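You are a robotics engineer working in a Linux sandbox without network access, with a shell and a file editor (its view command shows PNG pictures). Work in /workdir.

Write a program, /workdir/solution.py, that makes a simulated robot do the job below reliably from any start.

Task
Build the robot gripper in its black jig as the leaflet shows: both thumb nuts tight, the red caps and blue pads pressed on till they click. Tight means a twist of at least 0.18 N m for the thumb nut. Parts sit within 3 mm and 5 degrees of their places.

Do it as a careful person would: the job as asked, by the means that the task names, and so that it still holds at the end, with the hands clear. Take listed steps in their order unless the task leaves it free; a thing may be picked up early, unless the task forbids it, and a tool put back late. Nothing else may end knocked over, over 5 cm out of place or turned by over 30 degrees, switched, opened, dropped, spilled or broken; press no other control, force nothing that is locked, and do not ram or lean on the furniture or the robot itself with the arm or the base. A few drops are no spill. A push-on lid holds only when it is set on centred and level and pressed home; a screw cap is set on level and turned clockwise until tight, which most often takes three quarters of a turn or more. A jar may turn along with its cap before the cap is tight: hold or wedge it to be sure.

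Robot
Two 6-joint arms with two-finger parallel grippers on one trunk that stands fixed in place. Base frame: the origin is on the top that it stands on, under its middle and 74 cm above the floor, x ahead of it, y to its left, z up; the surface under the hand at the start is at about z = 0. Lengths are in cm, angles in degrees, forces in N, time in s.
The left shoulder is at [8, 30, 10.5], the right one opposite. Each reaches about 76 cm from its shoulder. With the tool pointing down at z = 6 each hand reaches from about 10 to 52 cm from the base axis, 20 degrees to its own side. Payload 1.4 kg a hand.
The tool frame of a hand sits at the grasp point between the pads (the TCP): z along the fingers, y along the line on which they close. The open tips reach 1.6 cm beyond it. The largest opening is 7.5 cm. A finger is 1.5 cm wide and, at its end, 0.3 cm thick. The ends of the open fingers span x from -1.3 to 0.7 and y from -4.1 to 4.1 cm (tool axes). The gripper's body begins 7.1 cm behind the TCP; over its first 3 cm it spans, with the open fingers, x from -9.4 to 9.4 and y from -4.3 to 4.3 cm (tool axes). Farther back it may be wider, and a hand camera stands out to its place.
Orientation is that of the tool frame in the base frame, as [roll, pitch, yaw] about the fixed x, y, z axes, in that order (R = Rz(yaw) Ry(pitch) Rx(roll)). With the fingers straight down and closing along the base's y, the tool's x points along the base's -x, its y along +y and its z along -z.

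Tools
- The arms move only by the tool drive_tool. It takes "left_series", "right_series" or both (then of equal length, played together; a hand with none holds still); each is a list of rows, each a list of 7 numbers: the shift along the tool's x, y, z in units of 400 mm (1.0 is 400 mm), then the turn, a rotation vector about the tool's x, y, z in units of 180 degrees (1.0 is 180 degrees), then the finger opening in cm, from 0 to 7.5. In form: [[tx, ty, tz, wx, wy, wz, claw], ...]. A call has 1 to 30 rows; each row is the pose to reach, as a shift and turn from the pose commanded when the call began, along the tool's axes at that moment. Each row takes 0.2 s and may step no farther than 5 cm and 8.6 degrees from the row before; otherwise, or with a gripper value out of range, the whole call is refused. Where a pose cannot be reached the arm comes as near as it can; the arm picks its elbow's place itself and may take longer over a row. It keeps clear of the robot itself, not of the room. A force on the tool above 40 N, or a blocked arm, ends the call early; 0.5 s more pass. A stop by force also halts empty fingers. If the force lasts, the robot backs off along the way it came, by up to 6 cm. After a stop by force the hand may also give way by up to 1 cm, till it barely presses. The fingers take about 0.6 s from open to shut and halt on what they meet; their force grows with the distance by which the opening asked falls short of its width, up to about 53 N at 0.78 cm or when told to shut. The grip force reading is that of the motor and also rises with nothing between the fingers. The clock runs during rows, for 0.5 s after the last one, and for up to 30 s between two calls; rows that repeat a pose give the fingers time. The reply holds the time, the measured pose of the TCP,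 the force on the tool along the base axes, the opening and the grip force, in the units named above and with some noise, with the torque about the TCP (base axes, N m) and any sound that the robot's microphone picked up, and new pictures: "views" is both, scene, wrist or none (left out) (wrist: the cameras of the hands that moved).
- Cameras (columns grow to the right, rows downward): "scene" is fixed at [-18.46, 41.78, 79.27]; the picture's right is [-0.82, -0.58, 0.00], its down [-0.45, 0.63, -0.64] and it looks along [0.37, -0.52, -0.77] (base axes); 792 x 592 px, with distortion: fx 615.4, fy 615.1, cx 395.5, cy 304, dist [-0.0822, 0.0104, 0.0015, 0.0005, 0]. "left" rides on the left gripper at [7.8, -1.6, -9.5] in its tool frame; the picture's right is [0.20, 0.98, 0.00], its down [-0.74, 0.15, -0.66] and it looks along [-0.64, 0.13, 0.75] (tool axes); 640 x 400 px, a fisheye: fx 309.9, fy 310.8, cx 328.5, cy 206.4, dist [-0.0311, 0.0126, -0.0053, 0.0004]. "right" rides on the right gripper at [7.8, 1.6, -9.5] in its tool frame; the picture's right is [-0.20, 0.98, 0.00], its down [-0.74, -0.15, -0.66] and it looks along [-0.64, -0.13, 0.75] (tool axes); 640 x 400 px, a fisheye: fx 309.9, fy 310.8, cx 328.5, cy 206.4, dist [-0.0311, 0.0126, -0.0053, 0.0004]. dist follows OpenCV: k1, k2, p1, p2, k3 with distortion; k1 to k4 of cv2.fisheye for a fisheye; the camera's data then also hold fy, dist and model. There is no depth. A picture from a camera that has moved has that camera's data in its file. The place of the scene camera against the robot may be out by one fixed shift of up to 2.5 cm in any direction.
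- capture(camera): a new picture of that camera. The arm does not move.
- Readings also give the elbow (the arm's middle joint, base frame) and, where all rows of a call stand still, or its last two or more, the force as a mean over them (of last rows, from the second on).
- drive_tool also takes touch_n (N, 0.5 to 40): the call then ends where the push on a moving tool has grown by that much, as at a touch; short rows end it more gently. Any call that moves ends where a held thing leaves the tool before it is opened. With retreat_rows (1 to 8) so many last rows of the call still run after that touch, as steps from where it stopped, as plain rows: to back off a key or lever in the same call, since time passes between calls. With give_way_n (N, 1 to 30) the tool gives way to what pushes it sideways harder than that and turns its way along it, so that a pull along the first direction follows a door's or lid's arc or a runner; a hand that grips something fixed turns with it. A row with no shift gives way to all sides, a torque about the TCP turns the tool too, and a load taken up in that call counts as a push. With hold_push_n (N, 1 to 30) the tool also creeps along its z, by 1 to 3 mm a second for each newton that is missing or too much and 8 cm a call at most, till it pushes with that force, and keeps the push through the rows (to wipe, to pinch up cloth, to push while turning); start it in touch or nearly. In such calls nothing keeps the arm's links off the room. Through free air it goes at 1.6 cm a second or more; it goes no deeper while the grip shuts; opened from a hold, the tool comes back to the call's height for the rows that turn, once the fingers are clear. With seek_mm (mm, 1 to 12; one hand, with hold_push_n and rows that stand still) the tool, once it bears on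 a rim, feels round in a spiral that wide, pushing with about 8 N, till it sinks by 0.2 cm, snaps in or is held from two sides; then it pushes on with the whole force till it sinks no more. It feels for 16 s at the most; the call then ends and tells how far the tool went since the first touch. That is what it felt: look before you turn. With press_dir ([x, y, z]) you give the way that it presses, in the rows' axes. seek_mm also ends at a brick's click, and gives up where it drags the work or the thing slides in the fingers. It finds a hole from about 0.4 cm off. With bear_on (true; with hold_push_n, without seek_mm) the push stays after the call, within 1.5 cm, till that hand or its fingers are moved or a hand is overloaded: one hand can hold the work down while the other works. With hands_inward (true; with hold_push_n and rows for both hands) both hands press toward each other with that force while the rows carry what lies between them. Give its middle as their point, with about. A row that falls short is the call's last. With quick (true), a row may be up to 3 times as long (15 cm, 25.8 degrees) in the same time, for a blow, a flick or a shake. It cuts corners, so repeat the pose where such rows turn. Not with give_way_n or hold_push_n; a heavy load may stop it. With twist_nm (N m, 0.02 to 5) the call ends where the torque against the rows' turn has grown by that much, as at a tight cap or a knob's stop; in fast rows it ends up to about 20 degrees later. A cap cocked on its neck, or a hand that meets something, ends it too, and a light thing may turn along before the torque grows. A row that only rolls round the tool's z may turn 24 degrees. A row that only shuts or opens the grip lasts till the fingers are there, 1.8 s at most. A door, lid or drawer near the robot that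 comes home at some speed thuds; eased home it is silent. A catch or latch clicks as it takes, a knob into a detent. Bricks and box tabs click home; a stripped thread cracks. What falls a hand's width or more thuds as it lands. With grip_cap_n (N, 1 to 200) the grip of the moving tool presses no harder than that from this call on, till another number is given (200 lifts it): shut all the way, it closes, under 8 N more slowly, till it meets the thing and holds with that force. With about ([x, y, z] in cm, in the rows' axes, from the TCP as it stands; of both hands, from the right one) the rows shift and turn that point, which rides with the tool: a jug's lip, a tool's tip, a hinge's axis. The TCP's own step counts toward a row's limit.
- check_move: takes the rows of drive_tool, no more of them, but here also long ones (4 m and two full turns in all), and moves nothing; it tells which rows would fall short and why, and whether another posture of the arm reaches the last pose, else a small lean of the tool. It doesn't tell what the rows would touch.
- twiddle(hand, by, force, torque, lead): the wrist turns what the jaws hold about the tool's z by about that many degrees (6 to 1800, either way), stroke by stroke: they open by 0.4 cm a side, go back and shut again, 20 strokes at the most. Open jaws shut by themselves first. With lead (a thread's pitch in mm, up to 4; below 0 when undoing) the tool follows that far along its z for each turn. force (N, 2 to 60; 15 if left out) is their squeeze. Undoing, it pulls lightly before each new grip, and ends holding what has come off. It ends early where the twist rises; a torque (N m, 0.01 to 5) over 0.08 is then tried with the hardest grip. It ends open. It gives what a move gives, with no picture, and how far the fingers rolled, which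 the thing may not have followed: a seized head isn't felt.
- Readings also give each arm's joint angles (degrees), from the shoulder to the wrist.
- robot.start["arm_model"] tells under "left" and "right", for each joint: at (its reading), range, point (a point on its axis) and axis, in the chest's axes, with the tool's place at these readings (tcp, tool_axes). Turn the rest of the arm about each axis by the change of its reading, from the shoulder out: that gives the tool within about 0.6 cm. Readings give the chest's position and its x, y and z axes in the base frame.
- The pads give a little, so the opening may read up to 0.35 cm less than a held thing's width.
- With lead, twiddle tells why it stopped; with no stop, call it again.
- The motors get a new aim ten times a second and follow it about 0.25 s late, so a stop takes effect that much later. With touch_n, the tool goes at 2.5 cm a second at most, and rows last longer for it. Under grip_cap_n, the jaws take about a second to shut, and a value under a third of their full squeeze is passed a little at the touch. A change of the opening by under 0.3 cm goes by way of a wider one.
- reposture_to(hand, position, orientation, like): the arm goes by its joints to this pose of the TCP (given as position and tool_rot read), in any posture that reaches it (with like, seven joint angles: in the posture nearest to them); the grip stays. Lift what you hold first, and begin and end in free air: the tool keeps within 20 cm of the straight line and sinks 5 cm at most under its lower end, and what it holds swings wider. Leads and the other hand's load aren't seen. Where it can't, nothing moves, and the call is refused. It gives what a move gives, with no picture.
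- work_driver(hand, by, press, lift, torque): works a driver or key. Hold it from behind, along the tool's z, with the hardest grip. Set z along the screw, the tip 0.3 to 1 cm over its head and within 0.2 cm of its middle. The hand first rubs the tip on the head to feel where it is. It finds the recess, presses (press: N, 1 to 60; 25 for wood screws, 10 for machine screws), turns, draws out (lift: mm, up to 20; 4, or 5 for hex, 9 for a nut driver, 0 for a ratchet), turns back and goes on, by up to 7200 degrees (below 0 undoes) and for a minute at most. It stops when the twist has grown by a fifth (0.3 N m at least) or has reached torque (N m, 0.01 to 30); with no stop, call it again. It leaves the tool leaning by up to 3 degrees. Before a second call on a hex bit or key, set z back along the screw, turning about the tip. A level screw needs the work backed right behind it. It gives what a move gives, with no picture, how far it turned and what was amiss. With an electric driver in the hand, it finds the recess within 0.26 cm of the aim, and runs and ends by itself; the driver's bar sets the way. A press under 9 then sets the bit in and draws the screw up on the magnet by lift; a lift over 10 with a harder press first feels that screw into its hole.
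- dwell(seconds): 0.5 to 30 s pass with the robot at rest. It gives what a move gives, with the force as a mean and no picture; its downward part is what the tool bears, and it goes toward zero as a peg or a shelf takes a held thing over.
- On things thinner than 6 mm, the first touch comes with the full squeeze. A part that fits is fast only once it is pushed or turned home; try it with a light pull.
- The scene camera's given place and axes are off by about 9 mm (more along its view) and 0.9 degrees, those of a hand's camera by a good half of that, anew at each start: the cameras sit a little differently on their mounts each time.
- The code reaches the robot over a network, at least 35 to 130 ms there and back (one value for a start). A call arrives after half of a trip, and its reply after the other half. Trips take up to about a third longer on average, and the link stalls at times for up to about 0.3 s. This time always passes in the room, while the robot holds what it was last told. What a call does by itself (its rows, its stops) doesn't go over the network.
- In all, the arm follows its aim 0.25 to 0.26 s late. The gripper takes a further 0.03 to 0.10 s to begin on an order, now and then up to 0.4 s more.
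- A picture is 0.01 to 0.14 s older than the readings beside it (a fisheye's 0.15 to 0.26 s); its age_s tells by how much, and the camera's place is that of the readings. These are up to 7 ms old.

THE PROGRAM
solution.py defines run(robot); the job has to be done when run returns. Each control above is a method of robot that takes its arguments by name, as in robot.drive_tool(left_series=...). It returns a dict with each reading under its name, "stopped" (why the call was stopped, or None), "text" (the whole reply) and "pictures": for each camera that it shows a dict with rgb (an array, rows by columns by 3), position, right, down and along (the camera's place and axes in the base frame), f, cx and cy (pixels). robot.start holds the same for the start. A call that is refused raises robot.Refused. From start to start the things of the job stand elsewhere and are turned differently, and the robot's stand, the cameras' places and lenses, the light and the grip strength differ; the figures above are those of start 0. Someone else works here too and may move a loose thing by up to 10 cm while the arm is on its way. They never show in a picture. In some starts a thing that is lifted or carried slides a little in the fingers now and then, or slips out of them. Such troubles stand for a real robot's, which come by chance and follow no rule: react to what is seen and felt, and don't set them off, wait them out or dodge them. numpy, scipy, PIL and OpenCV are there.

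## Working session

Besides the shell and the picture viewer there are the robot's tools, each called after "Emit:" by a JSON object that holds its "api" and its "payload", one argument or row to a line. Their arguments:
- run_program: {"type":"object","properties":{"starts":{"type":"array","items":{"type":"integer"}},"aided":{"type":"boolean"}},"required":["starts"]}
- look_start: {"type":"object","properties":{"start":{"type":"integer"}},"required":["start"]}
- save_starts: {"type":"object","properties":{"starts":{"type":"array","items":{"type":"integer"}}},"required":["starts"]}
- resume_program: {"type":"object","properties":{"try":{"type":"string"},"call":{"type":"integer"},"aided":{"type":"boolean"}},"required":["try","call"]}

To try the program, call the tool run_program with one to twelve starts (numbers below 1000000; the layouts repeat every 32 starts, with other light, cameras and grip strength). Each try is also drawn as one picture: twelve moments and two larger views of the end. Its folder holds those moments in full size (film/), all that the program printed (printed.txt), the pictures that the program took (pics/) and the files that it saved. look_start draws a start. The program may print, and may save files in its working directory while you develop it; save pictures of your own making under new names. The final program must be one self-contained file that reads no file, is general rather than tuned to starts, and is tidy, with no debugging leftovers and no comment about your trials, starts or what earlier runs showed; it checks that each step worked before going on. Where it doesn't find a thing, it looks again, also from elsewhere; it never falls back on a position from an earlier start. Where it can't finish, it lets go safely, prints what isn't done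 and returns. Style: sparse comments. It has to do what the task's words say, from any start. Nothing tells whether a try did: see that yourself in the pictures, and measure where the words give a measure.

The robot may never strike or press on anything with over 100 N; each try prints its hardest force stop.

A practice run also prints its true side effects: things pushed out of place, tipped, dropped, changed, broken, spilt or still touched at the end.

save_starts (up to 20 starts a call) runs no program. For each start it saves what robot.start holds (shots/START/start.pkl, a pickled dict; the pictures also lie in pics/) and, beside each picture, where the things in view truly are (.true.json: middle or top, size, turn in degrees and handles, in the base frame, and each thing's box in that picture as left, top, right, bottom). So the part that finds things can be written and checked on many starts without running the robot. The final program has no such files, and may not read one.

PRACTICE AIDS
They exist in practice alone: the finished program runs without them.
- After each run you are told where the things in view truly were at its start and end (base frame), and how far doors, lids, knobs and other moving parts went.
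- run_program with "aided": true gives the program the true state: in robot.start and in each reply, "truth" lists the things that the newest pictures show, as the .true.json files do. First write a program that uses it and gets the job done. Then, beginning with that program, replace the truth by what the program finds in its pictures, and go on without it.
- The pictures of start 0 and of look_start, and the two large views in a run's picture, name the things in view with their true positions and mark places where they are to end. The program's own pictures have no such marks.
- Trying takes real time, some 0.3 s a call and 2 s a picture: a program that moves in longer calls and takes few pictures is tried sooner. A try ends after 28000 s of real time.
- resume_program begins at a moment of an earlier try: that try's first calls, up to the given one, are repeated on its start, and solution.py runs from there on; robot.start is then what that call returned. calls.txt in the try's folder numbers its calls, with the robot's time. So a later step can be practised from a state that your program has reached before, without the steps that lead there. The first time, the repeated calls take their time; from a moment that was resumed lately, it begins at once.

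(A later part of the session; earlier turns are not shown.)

```bash
cd /workdir; cat src/i_grasp.py src/j_handle.py
```

```text
# ---------------------------------------------------------------- choosing grasps

def grips(xs, ys, yaw, width, tips):
    """Spots at which a part is held, the hand's yaw there (None for any), its width, the fingertips' height."""
    return [((x, y), yaw, width, tips) for x in xs for y in ys]


GRIPS = {"palm": grips((2.3, -2.3, 3.1, -3.1), [0], 0, 4.97, 0.7), "pin": grips([0], [0], None, 0.8, 2.0),
         "left finger": grips([0], (2.5, 3.2), 90, 1.6, 0.3), "right finger": grips([0], (2.5, 3.2), 90, 1.6, 0.3),
         "link": grips([0], (0, 1.3, -1.3), 90, 1.56, 0.15), "cover": grips((0, 2.5, -2.5), [0], 0, 4.97, 0.15),
         "nut": grips([0], [0], None, 2.52, 0.7), "pad": grips([0], [0], 90, 1.5, 0.7), "cap": grips([0], [0], None, 1.47, 0.3)}
# Grips that are only good for getting a part out of a tight spot.
SPARE_GRIPS = {"palm": grips((4.4, -4.4), [0], 0, 4.97, 0.5), "cover": grips((4.4, -4.4), [0], 0, 4.97, 0.15),
               "link": grips([0], (2.6, -2.6), 90, 1.56, 0.15), "nut": grips([0], [0], None, 2.52, 1.05),
               "pad": grips([0], [0], 0, 3.0, 0.7) + grips([0], [0], 90, 1.5, 1.2),
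               "left finger": grips([0], [0], None, 0.8, 1.8) + grips([-3.105], [-1.2], None, 0.8, 1.8) + grips([0], [6], 90, 0.5, 0.8),
               "right finger": grips([0], [0], None, 0.8, 1.8) + grips([3.105], [-1.2], None, 0.8, 1.8) + grips([0], [6], 90, 0.5, 0.8)}
HOVER = 3.5


class Grasp:
    """The tool's pose in a part's frame as it takes the part, and once the shut jaws have squared the part up."""

    def __init__(self, kind, spot, yaw, width, tips, pitch, roll=0, skew=0):
        self.kind, self.width, self.tips, self.pitch, self.roll, self.skew = kind, width, tips, pitch, roll, skew
        self.wide = (width + 1.3) / np.cos(rad(skew)) + 2 * abs(np.tan(rad(skew))) + abs(np.tan(rad(roll)))
        self.free = width + 0.9
        pinch = tips + 0.35 * np.cos(rad(pitch)) + 0.6 * abs(np.sin(rad(pitch)))
        self.square = tool_pose((*spot, pinch), yaw, pitch) @ shift(z=0.35 - TIP)
        self.tool = tool_pose((*spot, pinch + self.wide / 2 * abs(np.sin(rad(roll)))), yaw + skew, pitch, roll) @ shift(z=0.35 - TIP)
        self.cost = (abs(pitch) / 10 + (abs(pitch) > 20) + abs(roll) / 5 + abs(skew) / 8
                     + 0.3 * abs(norm(spot) - norm(GRIPS[kind][0][0])))

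    @lru_cache(None)
    def fits(self):
        return self.wide <= OPEN and gap_to([Thing(self.kind, np.eye(4))], jaw_shape(round(self.wide, 1)), self.tool) > 0.1


@lru_cache(None)
def grasps(kind, rough=False):
    found = []
    for spot, yaw, width, tips in GRIPS[kind] + SPARE_GRIPS.get(kind, []) * rough:
        yaws = [yaw, yaw + 180] if yaw is not None else range(0, 360, 20) if "finger" in kind else [0]
        pitches = (0, -8, 8, -15, 15, 22, 30) + (-22, 37) * rough
        rolls = (0, -10, 10, -20, 20) if rough and width < 4 and kind != "pin" else [0]
        skews = (0, -18, 18, -33, 33) if rough and yaw is not None else [0]
        found += [Grasp(kind, spot, a, width, tips, *lean) for a in yaws for lean in product(pitches, rolls, skews)]
    return sorted(found, key=lambda g: g.cost)


def twins(kind, pose):
    """The poses in which a part looks the same as at this one."""
    step = 15 if GRIPS[kind][0][1] is None else LOOKS[kind][2]
    return [pose @ turn(2, a) for a in range(0, 360, step)]


def backed(tool, height, upright):
    """The tool raised by this height, straight up or back along its fingers."""
    return shift(z=height) @ tool if upright else tool @ shift(z=height / tool[2, 2])


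def strain(arm, tool, opening, but=(), rise=HOVER, upright=True, least=1.2, leeway=0.08):
    """How awkward it is for the arm to come down to this pose; None if it cannot."""
    q = arm.solve(tool, 2.5)
    above = None if q is None else arm.solve(backed(tool, rise, upright), 2.5)
    if above is None:
        return None
    misses = np.array([norm(step[3:]) for T in arm.bench.failed if norm((step := to_vec(inv(T) @ tool))[:3]) < 2.5])
    around, balls = arm.surroundings(arm.other.rest), arm.balls(q, opening)[12:25]
    room = min(arm.room(joints, opening, None, around)[0] for joints in (q, above))
    room = min(room, 0.8 + (balls[:, 2] - balls[:, 3]).min())
    others = arm.bench.near(tool[:3, 3], 14, but) + [arm.bench.jig]
    for thing in others if room >= least else ():
        room = min(room, 1 + (thing.shape.distance(apply(inv(thing.pose), balls[:, :3])) - balls[:, 3]).min())
    gap = room >= least and gap_to(others, jaw_shape(round(opening, 1)), tool)
    if not gap >= leeway or (misses < 28).sum() > 1:
        return None
    return (8 / min(arm.chain.slack(q), arm.chain.slack(above)) + 3 / min(room, 4) + 0.2 / min(gap, 0.8)
            + abs(q[4]) / 30 + (1 + 3 * np.exp(-misses / 40)).sum())


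def easiest(options):
    return min((o for o in options if o[0] is not None), key=lambda o: o[0], default=None)


def to_take(arm, grasp, pose, but=(), least=1.2):
    """The least strain with which this grasp takes the part at this pose, and the part's twin for it."""
    best = easiest((strain(arm, twin @ grasp.tool, grasp.wide, but, HOVER, grasp.kind == "pin", least, min(0.28, least / 3)), twin)
                   for twin in twins(grasp.kind, pose))
    return best if best and grasp.fits() else None


def to_leave(arm, grasp, pose, but=(), least=1.2):
    return easiest((strain(arm, twin @ grasp.square, grasp.free, but, HOVER, True, least), twin)
                   for twin in twins(grasp.kind, pose))


def twin_of(way):
    if way is None:
        raise Trouble("there is no room for the hand")
    return way[1]


# ---------------------------------------------------------------- handling parts

GIVE = 0.09    # how far the arm yields to each newton
PINCH = shift(z=TIP - 0.35)


def nearest_twin(kind, pose, like):
    if GRIPS[kind][0][1] is None:
        return pose @ turn(2, yaw_of(like) - yaw_of(pose))
    return min(twins(kind, pose), key=lambda twin: abs(wrap(yaw_of(twin) - yaw_of(like))))


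def lowest_tip(arm):
    return apply(arm.tool, [(x, y * (arm.width / 2 + 0.2), TIP) for x in (-0.6, 0.6) for y in (-1, 1)])[:, 2].min()


class Handler(Scout):
    """Fetches parts, by way of a free spot on the table where no single grasp will do."""

    def stock(self, kind):
        return [t for t in self.bench.loose if t.kind == kind]

    def seatings(self, kind, seat):
        """The arms and grasps with which a part can be left at this seat, the easiest first."""
        for least in (1.2, 0.5, 0.1):
            found = [(2 * put[0] + grasp.cost, arm, grasp) for grasp, arm in product(grasps(kind), self.arms)
                     if grasp.fits() and (put := to_leave(arm, grasp, seat, (), least))]
            if found:
                return sorted(found, key=lambda way: way[0])
        raise Trouble("the place of the %s is out of reach" % kind)

    def direct_ways(self, things, seatings, gone=None):
        """Ways to carry one of these things straight to its seat: cost, arm, grasp and thing."""
        ways = []
        for cost, arm, grasp in seatings:
            if ways and min(ways)[0] < cost + 1.5:
                break
            for thing in things:
                take = to_take(arm, grasp, thing.pose, [thing, gone])
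                if take:
                    extra = arm.resting / 2 + 9 * (thing.quality < 0.5)
                    ways.append((cost + take[0] + extra, len(ways), arm, grasp, thing))
        return sorted(ways)

    def rough_ways(self, things):
        """Ways to get hold of one of these things at all."""
        ways = []
        for least in (0.7, 0.1):
            for grasp in grasps(things[0].kind, True):
                if len(ways) > 12 and min(ways)[0] < grasp.cost + 2.5 or len(ways) > 80:
                    break
                for arm, thing in product(self.arms, things):
                    take = to_take(arm, grasp, thing.pose, [thing], least)
                    if take:
                        ways.append((take[0] + grasp.cost, len(ways), arm, grasp, thing))
            if ways:
                break
        return sorted(ways)

    def sight(self, view, thing):
        """Finds a thing anew under the hovering hand, and trims the arm to the table there."""
        if thing.kind == "pin":
            return self.sight_pin(view, thing)
        self.bench.last_seen = spot = apply(thing.pose, thing.shape.points.mean(0))
        view.find_parts()
        kinds = ("left finger", "right finger") if "finger" in thing.kind else (thing.kind,)
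        fits = [view.search(kind, spot) for kind in kinds] + [view.fit_loose(thing.kind, thing.pose)]
        seen = max(filter(None, fits), key=lambda t: t.quality, default=None)
        self.bench.loose[:] = [t for t in self.bench.loose if t is not thing]
        if seen is None or seen.fit.support < 0.6 or seen.quality < 0.42:
            raise Trouble("the %s is not where it was" % thing.kind)
        print(" seen %.2f %.2f" % (seen.quality, seen.fit.support), end="")  #DBG
        view.note(seen, surely=True)
        if seen.kind != thing.kind:
            raise Trouble("that was the other finger")
        view.arm.trim = seen.pose @ inv(view.camera @ seen.fit.pose)
        return seen

    def sight_pin(self, view, pin):
        self.bench.loose[:] = [t for t in self.bench.loose if t.kind != "pin"]
        rack = self.sight(view, max(self.stock("rack"), key=lambda t: t.quality))
        pin = min(self.stock("pin"), key=lambda t: norm(t.pose[:3, 3] - pin.pose[:3, 3]))
        camera = view.arm.trim @ view.camera
        fit = Fit(view.picture, pin.shape, inv(camera) @ pin.pose, sure(0.08, 0.08, 0.03, 1, 1, 0.1),
                  view.blockers()[:1] + [(rack.shape, rack.fit.pose, -0.02)], (5, 3))
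        print(" pin %.2f" % fit.support, end="")  #DBG
        if fit.support > 0.45:
            pin.pose = flat(*apply(camera @ fit.pose, (0, 0, 2.4))[:2], 0, pin.pose[2, 3])
        return pin

    def look_for(self, kind):
        """Searches round the place where a part was last seen, then everywhere."""
        cells, spot = self.table_cells(), self.bench.last_seen
        wanted = ["rack" if kind == "pin" else kind]
        for reach in (13, 200):
            weights = 1.0 * (norm(cells - spot, axis=1) < reach)
            for arm in sorted(self.arms, key=lambda a: norm(a.foot - spot) + 15 * a.resting):
                if self.missing(wanted):
                    self.park(arm.other)
                    self.survey(arm, cells, weights, lambda: not self.missing(wanted))
            if self.stock(kind):
                return
        raise Trouble("no %s is to be found" % kind)

    def touch_down(self, arm):
        """Feels for the table with the fingertips and trims the arm's height to it."""
        arm.move(shift(z=0.45 - lowest_tip(arm)) @ arm.tool)
        arm.press(3)
        print(" touch %.2f" % lowest_tip(arm), end="")  #DBG
        if abs(lowest_tip(arm)) > 0.55:
            raise Trouble("a fingertip landed on something")
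        arm.trim = shift(z=-lowest_tip(arm)) @ arm.trim
        arm.rise(3 * GIVE + 0.1)

    def pick(self, arm, grasp, thing):
        kind, upright = thing.kind, thing.kind == "pin"
        print("\n%s %s p%d r%d s%d w%.1f" % (kind, arm.name, grasp.pitch, grasp.roll, grasp.skew, grasp.width), thing.centre[:2].round(), end="")  #DBG
        self.park(arm.other)
        aimed = twin_of(to_take(arm, grasp, thing.pose, [thing], 1.2) or to_take(arm, grasp, thing.pose, [thing], 0.05))
        self.bench.failed.append(aimed @ grasp.tool)
        arm.travel(backed(aimed @ grasp.tool, HOVER, upright), grasp.wide, look=True)
        thing = self.sight(View(arm), thing)
        pose = nearest_twin(kind, thing.pose, aimed)
        tool, hover = pose @ grasp.tool, arm.tool
        self.bench.failed.pop()
        if norm(to_vec(inv(aimed) @ pose) / (1, 1, 1, 8, 8, 8)) > 1.2:
            raise Trouble("the %s lies otherwise than was thought" % kind)
        room = strain(arm, tool, grasp.wide, [thing], 2, upright, 0.05, 0.02)
        self.bench.failed.append(tool)
        if not room:
            raise Trouble("there is no room for the hand")
        try:
            arm.settle(backed(tool, 1.9, upright), 0.12)
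            self.take_hold(arm, grasp, thing, tool)
            self.bench.failed.pop()
        finally:
            if not arm.held:
                arm.grip(grasp.wide)
            arm.rise(2.0 if upright else 0.7)
            arm.move(hover)

    def take_hold(self, arm, grasp, thing, tool):
        if grasp.tips < 1:
            arm.move(backed(tool, 0.45 - grasp.tips, False))
            self.touch_down(arm)
        arm.settle(tool, 0.1, 4)
        if grasp.roll:
            narrow = max(grasp.width + 0.4, (grasp.wide + grasp.width) / 2 - 0.3)
            arm.move(shift(z=(narrow - grasp.wide) / 2 * abs(tool[2, 1])) @ tool, opening=narrow)
        slip = to_vec(inv(tool) @ arm.tool) * (1, 0, 1, 0, 1, 0)
        arm.grip(0)
        print(" width %.2f" % arm.width, end="")  #DBG
        if thing.kind == "pin":
            self.bench.emptied.append(thing.pose[:3, 3])
            self.bench.loose.remove(thing)
        if not -0.4 < arm.width - grasp.width < (1.0 if grasp.skew or grasp.roll else 0.2):
            raise Trouble("the jaws missed the %s" % thing.kind)
        self.bench.loose[:] = [t for t in self.bench.loose if t is not thing]
        arm.held = Thing(thing.kind, inv(grasp.square @ from_vec(slip)))
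        arm.held.width = grasp.width

    def feel_held(self, view, margin=0.06):
        """Finds how the held part lies between the jaws; returns the angle by which it has swung there."""
        arm, held = view.arm, view.arm.held
        back, jaws, slack = inv(arm.mount), view.blockers()[:1], carried(PINCH, held.pose)

        def fit(slide, swing, *sigmas):
            start = back @ PINCH @ shift(z=slide) @ turn(1, swing) @ inv(PINCH) @ held.pose
            prior = np.linalg.inv(slack @ np.diag(np.square(sigmas)) @ slack.T)
            return Fit(view.picture, held.shape, start, prior, jaws, (8, 5, 3, 2), back @ held.pose)

        firm = fit(0, 0, 0.12, 0.04, 0.1, 0.6, 1.0, 0.6)
        slid = max((fit(z, a, 0.2, 0.05, 0.4, 0.8, 12, 0.8) for z in (0, 0.4) for a in (0, -10, 10, -22, 22)),
                   key=lambda f: f.support * f.seen)
        best = slid if slid.support > firm.support + margin and slid.seen > 0.8 * firm.seen else firm
        moved = to_vec(inv(PINCH) @ arm.mount @ best.pose @ inv(held.pose) @ PINCH)
        print(" held %.2f %.2f" % (firm.support, slid.support), moved[[0, 2, 4]], end="")  #DBG
        held.pose = arm.mount @ best.pose
        return moved[4]

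    def free_spot(self, arm, grasp, thing, origin, seatings):
        """A pose on the table where this grasp can leave a thing, if possible one from which it gets to its seat."""
        cells, others = self.table_cells(), [t for t in self.bench.loose if t is not thing] + [self.bench.jig]
        others += [Thing("foot", self.cal.stand @ shift(6, y), shape=FOOT_PLATE) for y in (30, -30)]
        free = np.min([t.shape.distance(apply(inv(t.pose), cells)) for t in others] + [self.bench.distance(cells) - 3], 0)
        spots = cells[(free > min(thing.shape.radius, 4) + 1) & (cells[:, 1] > -25)]
        awkward = np.maximum(abs(cdist(spots[:, :2], [a.foot[:2] for a in self.arms]) - 30) - 8, 0)
        awkward = awkward[:, arm.index] + awkward[:, [a.index for _, a, _ in seatings[:9]]].min(1)
        order = np.argsort(awkward + 0.3 * norm(spots - origin, axis=1) + self.rng.uniform(0, 6, len(spots)))
        options = []
        for spot in spots[np.r_[np.repeat(order[:40], 4), order[40:160]]]:
            pose = flat(*spot[:2], self.rng.uniform(0, 360)) @ shift(*-thing.shape.centre[:2])
            near = [t for t in others if norm(t.centre - spot) < t.shape.radius + thing.shape.radius + 3]
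            put = gap_to(near, thing.shape, pose) > 1.6 and to_leave(arm, grasp, pose, but=[thing])
            if put:
                ways = self.direct_ways([Thing(thing.kind, pose, 1.0)], seatings, thing)
                options.append((put[0] + (ways[0][0] if ways else 99), put[1]))
                if sum(cost < 99 for cost, _ in options) > 5:
                    break
        if not options:
            raise Trouble("no free spot for the %s" % thing.kind)
        return easiest(options)

    def put_down(self, arm, grasp, pose):
        held = arm.held
        print("\n  put down", pose[:2, 3].round(), end="")  #DBG
        arm.travel(shift(z=HOVER) @ pose @ grasp.square, look=True)
        view = View(arm)
        view.find_parts()
        if gap_to(self.bench.loose, held.shape, pose) < 0.7:
            raise Trouble("the spot for the %s is taken" % held.kind)
        self.feel_held(view)
        tool = pose @ inv(held.pose)
        tool = tool if arm.solve(tool, 1) is not None and arm.solve(shift(z=HOVER) @ tool, 1) is not None else pose @ grasp.square
        arm.move(shift(z=1.5) @ tool)
        arm.move(shift(z=0.6) @ tool)
        arm.press(3, 8)
        arm.rise(2 * GIVE)
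        self.bench.loose.append(Thing(held.kind, on_table(arm.tool @ held.pose), 0.55))
        self.let_go(arm, max(grasp.free, arm.width + 1))

    def set_aside(self, arm, grasp, seatings):
        for _ in range(3):
            with suppress(Trouble):
                if arm.held:
                    self.put_down(arm, grasp, self.free_spot(arm, grasp, arm.held, arm.tool[:3, 3], seatings)[1])

    def let_go(self, arm, opening):
        arm.held = None
        arm.grip(opening)
        arm.rise(HOVER)

    def relay(self, things, seatings):
        """Moves one of these things to a spot from which it can be carried straight to its seat."""
        plans = []
        for cost, _, arm, grasp, thing in self.rough_ways(things)[:8]:
            with suppress(Trouble):
                onward, pose = self.free_spot(arm, grasp, thing, thing.centre, seatings)
                plans.append((cost + onward / 2, arm, grasp, thing, pose))
                if onward < 99:
                    break
        if not plans:
            self.bench.loose[:] = [t for t in self.bench.loose if t not in things]
            raise Trouble("the %s cannot be reached" % things[0].kind)
        _, arm, grasp, thing, pose = easiest(plans)
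        try:
            self.pick(arm, grasp, thing)
            self.put_down(arm, grasp, pose)
        finally:
            self.set_aside(arm, grasp, seatings)

    def way_to(self, kind, seatings):
        """The arm, grasp and thing with which to fill a seat."""
        if not self.stock(kind):
            self.look_for(kind)
        for _ in range(3):
            ways = self.direct_ways(self.stock(kind), seatings)
            if ways:
                return ways[0][2:]
            self.relay(self.stock(kind), seatings)
        raise Trouble("the %s cannot be brought to its place" % kind)
```

```bash
cd /workdir; cat src/k_build.py src/d_models.py; cat devsrc/log.py
```

```text
# ---------------------------------------------------------------- the job

# How far above its seat a part first meets what it goes onto.
ENTRY = {"palm": 0.6, "left finger": 0.85, "right finger": 0.85, "pin": 1.0, "link": 2.3, "cover": 1.65,
         "nut": 0.4, "pad": 1.3, "cap": 0.9}
COUNTS = {"palm": 1, "left finger": 1, "right finger": 1, "pin": 4, "link": 4, "cover": 1, "nut": 2, "pad": 2, "cap": 4}
# Pushes tried in turn: force, wiggle, and how high a part may then stand and yet be home.
PUSHES = (4, 0, 0.11), (3, 0.5, 0.13), (12, 0, 0.18), (4, 0.8, 0.22)
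SNAP_PUSHES = (4, 0, -9), (12, 0, -9), (6, 0.5, -9), (16, 0, -9), (6, 0.8, -9), (22, 0, 0.1)
THREAD = 0.48    # how far a nut goes down as it is turned
LEAD = 0.1
TIGHT = 0.34     # the twist aimed at; the readings are a tenth or so out


class NutHand:
    """Turns a nut about its stud in strokes, over the span of yaws that the arm has there."""

    WIDE = 3.3

    def __init__(self, arm, nut):
        self.arm, self.nut, self.sunk = arm, nut, 0.0
        out = nut.pose[:2, 3] - arm.foot[:2]
        yaws = deg(np.arctan2(out[1], out[0])) + np.arange(-125, 126, 5)
        runs, count = ndimage.label([bool(strain(arm, self.at(a), self.WIDE, arm.bench.built, 1.5)) for a in yaws])
        span = yaws[runs == 1 + np.argmax(np.bincount(runs)[1:])] if count else [0]
        self.first, self.last = min(span[-1], span[0] + 205), span[0]

    def at(self, yaw, above=0.0):
        x, y, z = self.nut.pose[:3, 3]
        return flat(x, y, yaw, max(z - self.sunk, JIG[2, 3] + 3.25) + above) @ grasps("nut")[0].square

    def sweep(self, end, above=0.0, **how):
        start = self.last - 40 + (yaw_of(self.arm.tool @ DOWN) - self.last + 40) % 360
        way = [self.arm.solve(self.at(a, above), 0.3) for a in np.linspace(start, end, int(abs(end - start) / 4) + 2)[1:]]
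        if any(q is None for q in way):
            raise Trouble("the nut is out of reach")
        return self.arm.play(way, **how)

    def nip_up(self):
        """Turns on in small steps; returns the twist that was last held."""
        arm, twists = self.arm, [0.0, 0.0]
        way = [arm.solve(self.at(a), -9) for a in np.arange(self.first, max(self.last, self.first - 120), -5)]
        for step in np.diff(way, axis=0):
            arm.play([arm.q + step])
            twists.append(arm.reply[arm.name + "_torque"][2])
            if min(twists[-2:]) >= TIGHT:
                break
        print(" nip", np.array(twists[2:]), arm.heard, end="")  #DBG
        return min(twists[-2:])

    def screw_down(self):
        arm, snug, twist, turned = self.arm, False, 0.0, 0.0
        self.sweep(self.first, 1.4)
        while twist < TIGHT and turned < 9 * 360:
            arm.settle(self.at(self.first), 0.1, 3)
            arm.grip(0, grip_cap_n=200 if snug else 28)
            if abs(arm.width - 2.45) > 0.3:
                raise Trouble("the jaws missed the nut")
            turned += self.first - self.last
            self.sunk = LEAD * turned / 400
            if snug:
                twist = self.nip_up()
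                snug = twist > TIGHT / 2
            else:
                snug = bool(self.sweep(self.last, twist_nm=0.15)) or arm.reply[arm.name + "_torque"][2] > 0.16
            print(" %d" % turned, end="")  #DBG
            arm.grip(self.WIDE)
            if twist < TIGHT:
                self.sweep(self.first)
        return twist


class Builder(Handler):
    def part(self, kind, n=0):
        return [t for t in self.bench.built if t.kind == kind][n]

    def post(self, n):
        return self.part(("right finger", "left finger")[n % 2]).pose @ shift(*both(POSTS)[n])

    def seat(self, kind, n):
        """Where the nth part of a kind is set, given how the earlier ones lie."""
        if kind == "palm":
            return JIG @ shift(0, PALM_Y)
        if "finger" in kind:
            return JIG @ shift(*both([KNUCKLE])[kind == "left finger"])
        palm = self.part("palm").pose
        if kind == "pin":
            return palm @ shift(*both(HOLES)[n], 0.35)
        if kind == "link":
            a, b = self.part("pin", n).pose[:2, 3], self.post(n)[:2, 3]
            return flat(*(a + b) / 2, deg(np.arctan2(*(b - a)[::-1])) - 90, palm[2, 3] + 1.4)
        if kind == "cover":
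            return palm @ shift(z=2.42)
        if kind == "nut":
            return palm @ shift(*both([STUD])[n], 3.25 + THREAD)
        return self.post(n) @ (shift(0, BLADE_Y, 0.6) if kind == "pad" else shift(z=2.4))

    def sight_jig(self, view, on_it=()):
        fit = view.learn_jig(on_it)
        view.arm.trim = JIG @ inv(view.camera @ fit.pose) if fit else np.eye(4)
        print(" jig %.2f" % fit.support if fit else " NOJIG", end="")  #DBG

    def push_home(self, arm, tool):
        """Presses the held part onto its seat, wiggling it if it catches; returns whether it went home."""
        kind, arm.heard = arm.held.kind, ""
        snaps = kind in ("pad", "cap")
        pushes = SNAP_PUSHES if snaps else PUSHES
        for force, wiggle, leeway in pushes:
            rows = 30 if wiggle else int(6 + 3 * np.clip(arm.tool[2, 3] - tool[2, 3], 0, 3))
            stop = arm.press(force, rows, wiggle)
            print(" %d/%.1f" % (force, wiggle), arm.tool[:3, 3] - tool[:3, 3], arm.heard, end="")  #DBG
            home = snaps and "snap" in arm.heard or arm.tool[2, 3] - tool[2, 3] < leeway * min(1 + ENTRY[kind] / 3, 1.5)
            if home or stop:
                break
        arm.rise(GIVE * (force - 1) * (not stop))
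        return home

    def insert(self, arm, grasp, seat):
        """Brings the held part into its seat; returns the tool's pose there."""
        held, entry = arm.held, ENTRY[arm.held.kind]
        hover = entry + 1.1 + held.shape.radius / 5
        aimed = twin_of(to_leave(arm, grasp, seat, (), 0.05))
        arm.travel(shift(z=hover) @ aimed @ inv(held.pose), look=True)
        for attempt in range(4):
            view = View(arm)
            swung = self.feel_held(view, 0.16 if held.kind == "pin" and not attempt else 0.06)
            self.sight_jig(view)
            tool = aimed @ inv(held.pose)
            if not strain(arm, tool, grasp.free, (), hover, True, 0.02):
                raise Trouble("the %s lies askew in the hand" % held.kind)
            if abs(swung) < 5 or attempt > 1:
                arm.creep(shift(z=entry) @ tool)
                if self.push_home(arm, tool):
                    return tool
                arm.rise(hover - (arm.tool[2, 3] - tool[2, 3]))
            arm.move(shift(z=hover) @ tool, look=True)
        self.bench.failed.append(tool)
        raise Trouble("the %s does not go into its place" % held.kind)

    def inspect(self, view, thing):
        """Notes just how a part lies in or over its seat; returns whether it is home."""
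        self.sight_jig(view, [thing])
        camera, blockers = view.arm.trim @ view.camera, view.blockers(self.bench.built, 0.05)
        seen, long = inv(camera) @ thing.pose, thing.shape.radius > 3
        home = Fit(view.picture, thing.shape, seen, sure(0.12, 0.12, 0.03, 0.4, 0.4, 1.6), blockers, (6, 3, 2))
        prior = sure(0.3, 0.3, 0.4, 5, 5, 4) if long else sure(0.08, 0.08, 0.4, 2, 2, 2)
        off = max((Fit(view.picture, thing.shape, seen @ shift(z=z * ENTRY[thing.kind]), prior, blockers, (8, 5, 3, 2))
                   for z in (0.2, 0.5, 1)), key=lambda fit: fit.support)
        good = home.support > max(0.45, off.support - 0.1)
        print(" check %.2f %.2f %.0f" % (home.support, off.support, home.seen), to_vec(inv(seen) @ home.pose)[[0, 1, 5]], "" if good else to_vec(inv(seen) @ off.pose), end="")  #DBG
        pose = camera @ (home if good else off).pose
        thing.pose = flat(*pose[:2, 3], yaw_of(pose), thing.pose[2, 3]) if good else pose
        return good

    def take_back(self, arm, held, tool):
        """Grips a part again that has not gone home, and lifts it off."""
        arm.settle(shift(z=2) @ tool, 0.12)
        arm.settle(tool, 0.1, 4)
        arm.grip(0)
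        if abs(arm.width - held.width) > 0.35:
            self.let_go(arm, held.width + 0.9)
            raise Trouble("the jaws missed the %s" % held.kind)
        arm.held = held
        arm.rise(ENTRY[held.kind] + 1.5)

    def install(self, kind, n):
        seat = self.seat(kind, n)
        seatings = self.seatings(kind, seat)
        arm, grasp, thing = self.way_to(kind, seatings)
        try:
            self.pick(arm, grasp, thing)
            for attempt in range(3):
                tool, held, thing = self.insert(arm, grasp, seat), arm.held, Thing(kind, seat)
                arm.held = None
                arm.grip(grasp.free)
                arm.move(shift(z=HOVER) @ tool, look=True)
                if self.inspect(View(arm), thing) or "snap" in arm.heard or attempt == 2:
                    thing.pose = thing.pose if abs(thing.pose[2, 3] - seat[2, 3]) < 1e-6 else seat
                    return self.bench.built.append(thing)
                pinch = apply(inv(seat) @ tool, PINCH[:3, 3])
                self.take_back(arm, held, shift(*apply(thing.pose, pinch) - apply(seat, pinch)) @ tool)
        except Trouble:
            self.set_aside(arm, grasp, seatings)
            raise

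    def tighten(self, n):
        nut = self.part("nut", n)
        hand = max((NutHand(arm, nut) for arm in self.arms), key=lambda h: min(h.first - h.last, 150) - 40 * h.arm.resting)
        arm = hand.arm
        print("\ntighten", arm.name, hand.first - hand.last, end="")  #DBG
        if hand.first - hand.last < 30:
            raise Trouble("the nut cannot be turned")
        self.park(arm.other)
        arm.travel(hand.at(hand.first - 30, 1.4), hand.WIDE, look=True)
        self.sight_jig(View(arm))
        try:
            twist = hand.screw_down()
        finally:
            arm.grip(hand.WIDE, grip_cap_n=200)
            arm.rise(2.5, look=True)
        view = View(arm)
        self.sight_jig(view)
        seated = shift(z=self.part("palm").pose[2, 3] + 3.25 - nut.pose[2, 3]) @ nut.pose
        seen = inv(arm.trim @ view.camera) @ seated
        fits = [Fit(view.picture, nut.shape, seen @ shift(z=z), sure(0.05, 0.05, 0.4, 0.5, 0.5, 0.1), view.blockers(), (5, 3)) for z in (0, THREAD)]
        height = (inv(seen) @ max(fits, key=lambda f: f.support).pose)[2, 3]
        print(" twist %.2f height %.2f %.2f %.2f" % (twist, height, fits[0].support, fits[1].support), end="")  #DBG
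        nut.pose = shift(z=np.clip(height, 0, THREAD)) @ seated
        if twist < TIGHT or height > 0.6 * THREAD:
            raise Trouble("the nut is not down and tight")

    def persist(self, step, *what):
        self.bench.failed.clear()
        for _ in range(14):
            try:
                return step(*what)
            except Trouble as trouble:
                last = trouble
                print(" TROUBLE", trouble, end="")  #DBG
        raise last

    def build(self, steps):
        """Works through the list of steps, taking each off it once it is done."""
        while steps:
            kind, n = steps[0]
            self.persist(self.tighten, n) if kind == "tight nut" else self.persist(self.install, kind, n)
            steps.pop(0)
            checkpoint(self, kind)  #DBG

    def stand_back(self):
        for arm in self.arms:
            with suppress(Trouble):
                self.park(arm)


def leaflet_steps():
    steps = []
    for kind, count in COUNTS.items():
        for n in range(count):
            steps += [(kind, n)] + [("tight nut", n)] * (kind == "nut")
    return steps


# ---------------------------------------------------------------- the kit

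PALM_Y, KNUCKLE, POSTS = -5.66, (3.735, 1.69), ((0.0, 0.0), (3.105, -1.2))
HOLES, STUD, PEGS = ((1.6, 1.505), (4.705, 0.305)), (2.92, -1.385), ((1.553, -0.6), (0.0, 2.78))
PITCH, BLADE_Y = 3.6, 6.04


def both(points):
    return [(m * x, y) for x, y in points for m in (1, -1)]


def jig_shape():
    s = Shape(0.3).prism(rounded(-9.477, 9.477, -10.722, 10.722, 0.66), -0.83, 0, kind=DARK, crease=False)
    for m in (1, -1):
        s.mark(rounded(m * 3.734 - 0.851, m * 3.734 + 0.851, 2.52, 9.4, 0.31), 0, LINE)
        s.mark(stadium((m * 3.738, 1.682), (m * 6.846, 0.495), 0.947), 0, LINE)
        bar = (5.921, 0.35), (5.986, 0.6), (6.28, 0.6)
        s.hull([(m * x, PALM_Y + y, z) for y in (-2.55, 2.55) for x, z in bar], BRIGHT, False)
        for k in (1, -1):
            bar = (2.594, 0.35), (2.765, 0.6), (2.973, 0.6)
            s.hull([(m * x, PALM_Y + k * y, z) for x in (3.61, 5.865) for y, z in bar], BRIGHT, False)
            s.mark(arc((m * 8.322, k * 9.57), 0.458, n=12), 0.27, BRIGHT)
    for peg in both(np.add(PEGS, KNUCKLE)):
        s.mark(arc(peg, 0.29, n=10), 0.605, BRIGHT)
    s.mark(np.array([(-1.2, -8.3), (-1.2, -9.043), (1.2, -9.043), (1.2, -8.3)]), 0, LINE, False)
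    return s.done()


def palm_shape():
    outline = rounded(-5.785, 5.785, -2.487, 2.487, 0.49)
    s = Shape().prism(outline, 0, 1.39, drawn=False).mark(outline, 1.39)
    s.prism(rounded(-1.56, 1.56, -2.49, -1.755, 0), 1.39, 2.38)
    s.prism(rounded(-0.9, 0.9, -3.3, -2.49, 0), 0.1, 2.0, drawn=False)
    for hole in both(HOLES):
        s.mark(arc(hole, 0.497), 1.39)
    for stud in both([STUD]):
        s.post(stud, 0.61, 1.39, 2.43).post(stud, 0.296, 2.43, 4.0)
    return s.done()


def finger_shape(m):
    posts = np.multiply(POSTS, (m, 1))
    s = Shape().prism(stadium(*posts, 0.895), 0.03, 1.34).prism(rounded(-0.8, 0.8, 0, 4.28, 0), 0.03, 1.34)
    s.prism(rounded(-0.8, 0.8, 4.28, 7.6, 0), 0.03, 0.55).prism(rounded(-0.24, 0.24, 5.03, 7.05, 0), 0.55, 1.84)
    for post, peg in zip(posts, np.multiply(PEGS, (m, 1))):
        s.post(post, 0.393, 1.34, 3.27, 0.08).mark(arc(peg, 0.352), 1.34)
    return s.done()


def cover_shape():
    s = Shape().prism(rounded(-5.78, 5.78, -2.485, 2.485, 0.51), 0.05, 0.76, crease=False)
    for hole, r in zip(both([*HOLES, STUD]), (0.46, 0.46, 0.46, 0.46, 0.365, 0.365)):
        s.mark(arc(hole, r), 0.76)
    return s.done()


def link_shape():
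    s = Shape().prism(stadium((0, -3.115), (0, 3.115), 0.777), 0.08, 0.9, crease=False)
    return s.mark(arc((0, 3.112), 0.465), 0.9).mark(arc((0, -3.112), 0.465), 0.9).done()


def rack_shape():
    outline = rounded(-6.99, 6.99, -1.795, 1.795, 0.48)
    s = Shape().prism(outline, 0, 1.6, drawn=False).mark(outline, 1.6)
    for k in range(4):
        s.mark(arc(((k - 1.5) * PITCH, 0), 0.555), 1.6)
    return s.done()


def leaflet_shape(half=21.0):
    s = Shape(1.0).hull([(x, y, z) for x in (-half, half) for y, z in ((0, 0), (15, 26), (20, 0))], drawn=False)
    s.prism(rounded(-half, half, -1, 0, 0), 0, 0.8, drawn=False)
    face = turn(0, 60)
    s.mark(rounded(-half, half, 0, 30, 0), 0.05, plane=face)
    s.mark(rounded(10.78, 19.56, 1.54, 11.6, 0), 0.05, DARK, plane=face)
    for left in (-19.6, 18.8), (-9.5, 17.5), (0.5, 17.6), (10.6, 17.7), (-19.6, 4.3), (-9.5, 4.1), (0.5, 5.7):
        s.mark(np.add(left, [(0, 0), (5.9, -1.85), (9, 2.8), (3.1, 4.65)]), 0.05, DARK, plane=face)
    return s.done()


@lru_cache(None)
def jaw_shape(opening):
    s = Shape()
    rings = ((0.6, -0.6), (0, 0.27), 1.31), ((0.6, -2.91), (0.07, 0.755), -1.35), ((0.63, -6.75), (0.35, 2.46), -5.5)
    for m in (1, -1):
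        tip, neck, root = ([(x, m * (opening / 2 + y), z) for x in xs for y in ys] for xs, ys, z in rings)
        s.hull(tip + neck, DARK, False).hull(neck + root, DARK, False)
    half = max(4.4, opening / 2 + 3)
    return s.prism(rounded(-11, 0.9, -half, half, 0), -10, -5.3, drawn=False).done()


SHAPES = {
    "jig": jig_shape(), "palm": palm_shape(), "right finger": finger_shape(1), "left finger": finger_shape(-1),
    "cover": cover_shape(), "link": link_shape(), "rack": rack_shape(), "leaflet": leaflet_shape(),
    "pin": Shape().post((0, 0), 0.385, 0, 3.28, 0.08).mark(arc((0, 0), 0.32, n=14), 3.28).done(),
    "pad": Shape().prism(rounded(-0.752, 0.752, -1.502, 1.502, 0.19), 0.08, 1.86, crease=False).done(),
    "cap": Shape().post((0, 0), 0.735, 0.08, 1.22, crease=False).done(),
    "nut": Shape().post((0, 0), 1.26, 0.56, 1.48, crease=False).post((0, 0), 0.7, 0, 0.56, drawn=False)
                  .mark(arc((0, 0), 0.33), 1.48).done(),
}


# ================================================================ dev harness
import pickle, time, traceback, os
LOG = dict(calls=[], fits=[], views=[], notes=[])
class Tap:
    def __init__(s, robot):
        s.robot, s.start, s.Refused, s.n = robot, robot.start, robot.Refused, 0
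    def __getattr__(s, name):
        def call(**kw):
            t = time.time(); r = getattr(s.robot, name)(**kw); s.n += 1
            for cam, p in (r.get("pictures") or {}).items(): p["tag"] = (s.n, cam)
            LOG["calls"].append((s.n, name, kw, {k: v for k, v in r.items() if k != "pictures"}, time.time() - t))
            return r
        return call
_pi, _ti, _ts, _vi = Picture.__init__, Trace.__init__, Trace.support, View.__init__
def pinit(s, p): _pi(s, p); s.tag = p.get("tag", (0, None))
def tinit(s, picture, shape, *a, **k): _ti(s, picture, shape, *a, **k); s.shape = shape
def tsup(t, pose):
    v = _ts(t, pose); kind = next((n for n, x in SHAPES.items() if x is t.shape), "jaws")
    LOG["fits"].append((t.picture.tag, kind, pose, v, t.weight.sum(), t.pixels(pose).astype(np.float16), t.match(t.moved(pose), 0.8)[1].astype(np.float16)))
    return v
def vinit(s, arm):
    _vi(s, arm); LOG["views"].append((s.picture.tag, s.state, arm.width, s.cal.x.copy(), arm.held and (arm.held.kind, arm.held.pose)))
Picture.__init__, Trace.__init__, Trace.support, View.__init__ = pinit, tinit, tsup, vinit
np.set_printoptions(precision=2, suppress=True, linewidth=200)
def harness(robot, body):
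    tap = Tap(robot); t0 = time.time()
    import contextlib
    cv2.setNumThreads(1)
    with open("dbg.txt", "w") as f, contextlib.redirect_stdout(f):
        try: res = body(tap)
        except Exception: traceback.print_exc(file=sys.stdout); res = "CRASH " + traceback.format_exc()[-100:]
        print("\nRESULT", res)
    print(res, end="")
    import resource; print(" mem", resource.getrusage(0).ru_maxrss // 1024, "calls", tap.n, "cpu %.0f real %.0f" % (time.process_time(), time.time() - t0), "sim", LOG["calls"] and LOG["calls"][-1][3].get("time"))
    pickle.dump(LOG, open("log.pkl", "wb"))

Thing.__getstate__ = lambda t: {k: v for k, v in t.__dict__.items() if k not in ("fit", "shape")}
def _tset(t, d): t.__dict__.update(d); t.shape = SHAPES[t.kind]
Thing.__setstate__ = _tset
Arm.__getstate__ = lambda a: {k: v for k, v in a.__dict__.items() if k not in ("robot", "reply")}
Scout.__getstate__ = lambda a: {k: v for k, v in a.__dict__.items() if k not in ("robot",)}
import sys, io, types
class _P(pickle.Pickler):
    def persistent_id(s, o): return o.__name__ if isinstance(o, type) and globals().get(o.__name__) is o and o.__module__ == __name__ else None
class _U(pickle.Unpickler):
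    def persistent_load(s, n): return globals()[n]
def checkpoint(s, name=""):
    n = s.robot.n + getattr(s, "n0", 0); s.n_at = n; print(" @%d" % n, end="")
    _P(open("ck_%d.pkl" % n, "wb")).dump(s); sys.stdout.flush()
    LOG["notes"].append((n, "ck", name)); LOG["x"], LOG["cov"], LOG["leaflet"] = s.cal.x, s.cal.cov, s.bench.leaflet.pose
def restore(robot, cls):
    if robot.start["time"] == 0: return None
    s = _U(open(open("/workdir/resume.txt").read().strip(), "rb")).load(); s.__class__ = cls
    s.robot, s.n0 = robot, s.n_at
    for a in s.arms: a.robot = robot; a.note(robot.start)
    return s
def _one_thread():
    import ctypes
        lib = ctypes.CDLL(line)
        for f in ("scipy_openblas_set_num_threads64_", "scipy_openblas_set_num_threads", "openblas_set_num_threads"):
            if hasattr(lib, f): getattr(lib, f)(1)
_one_thread()
```

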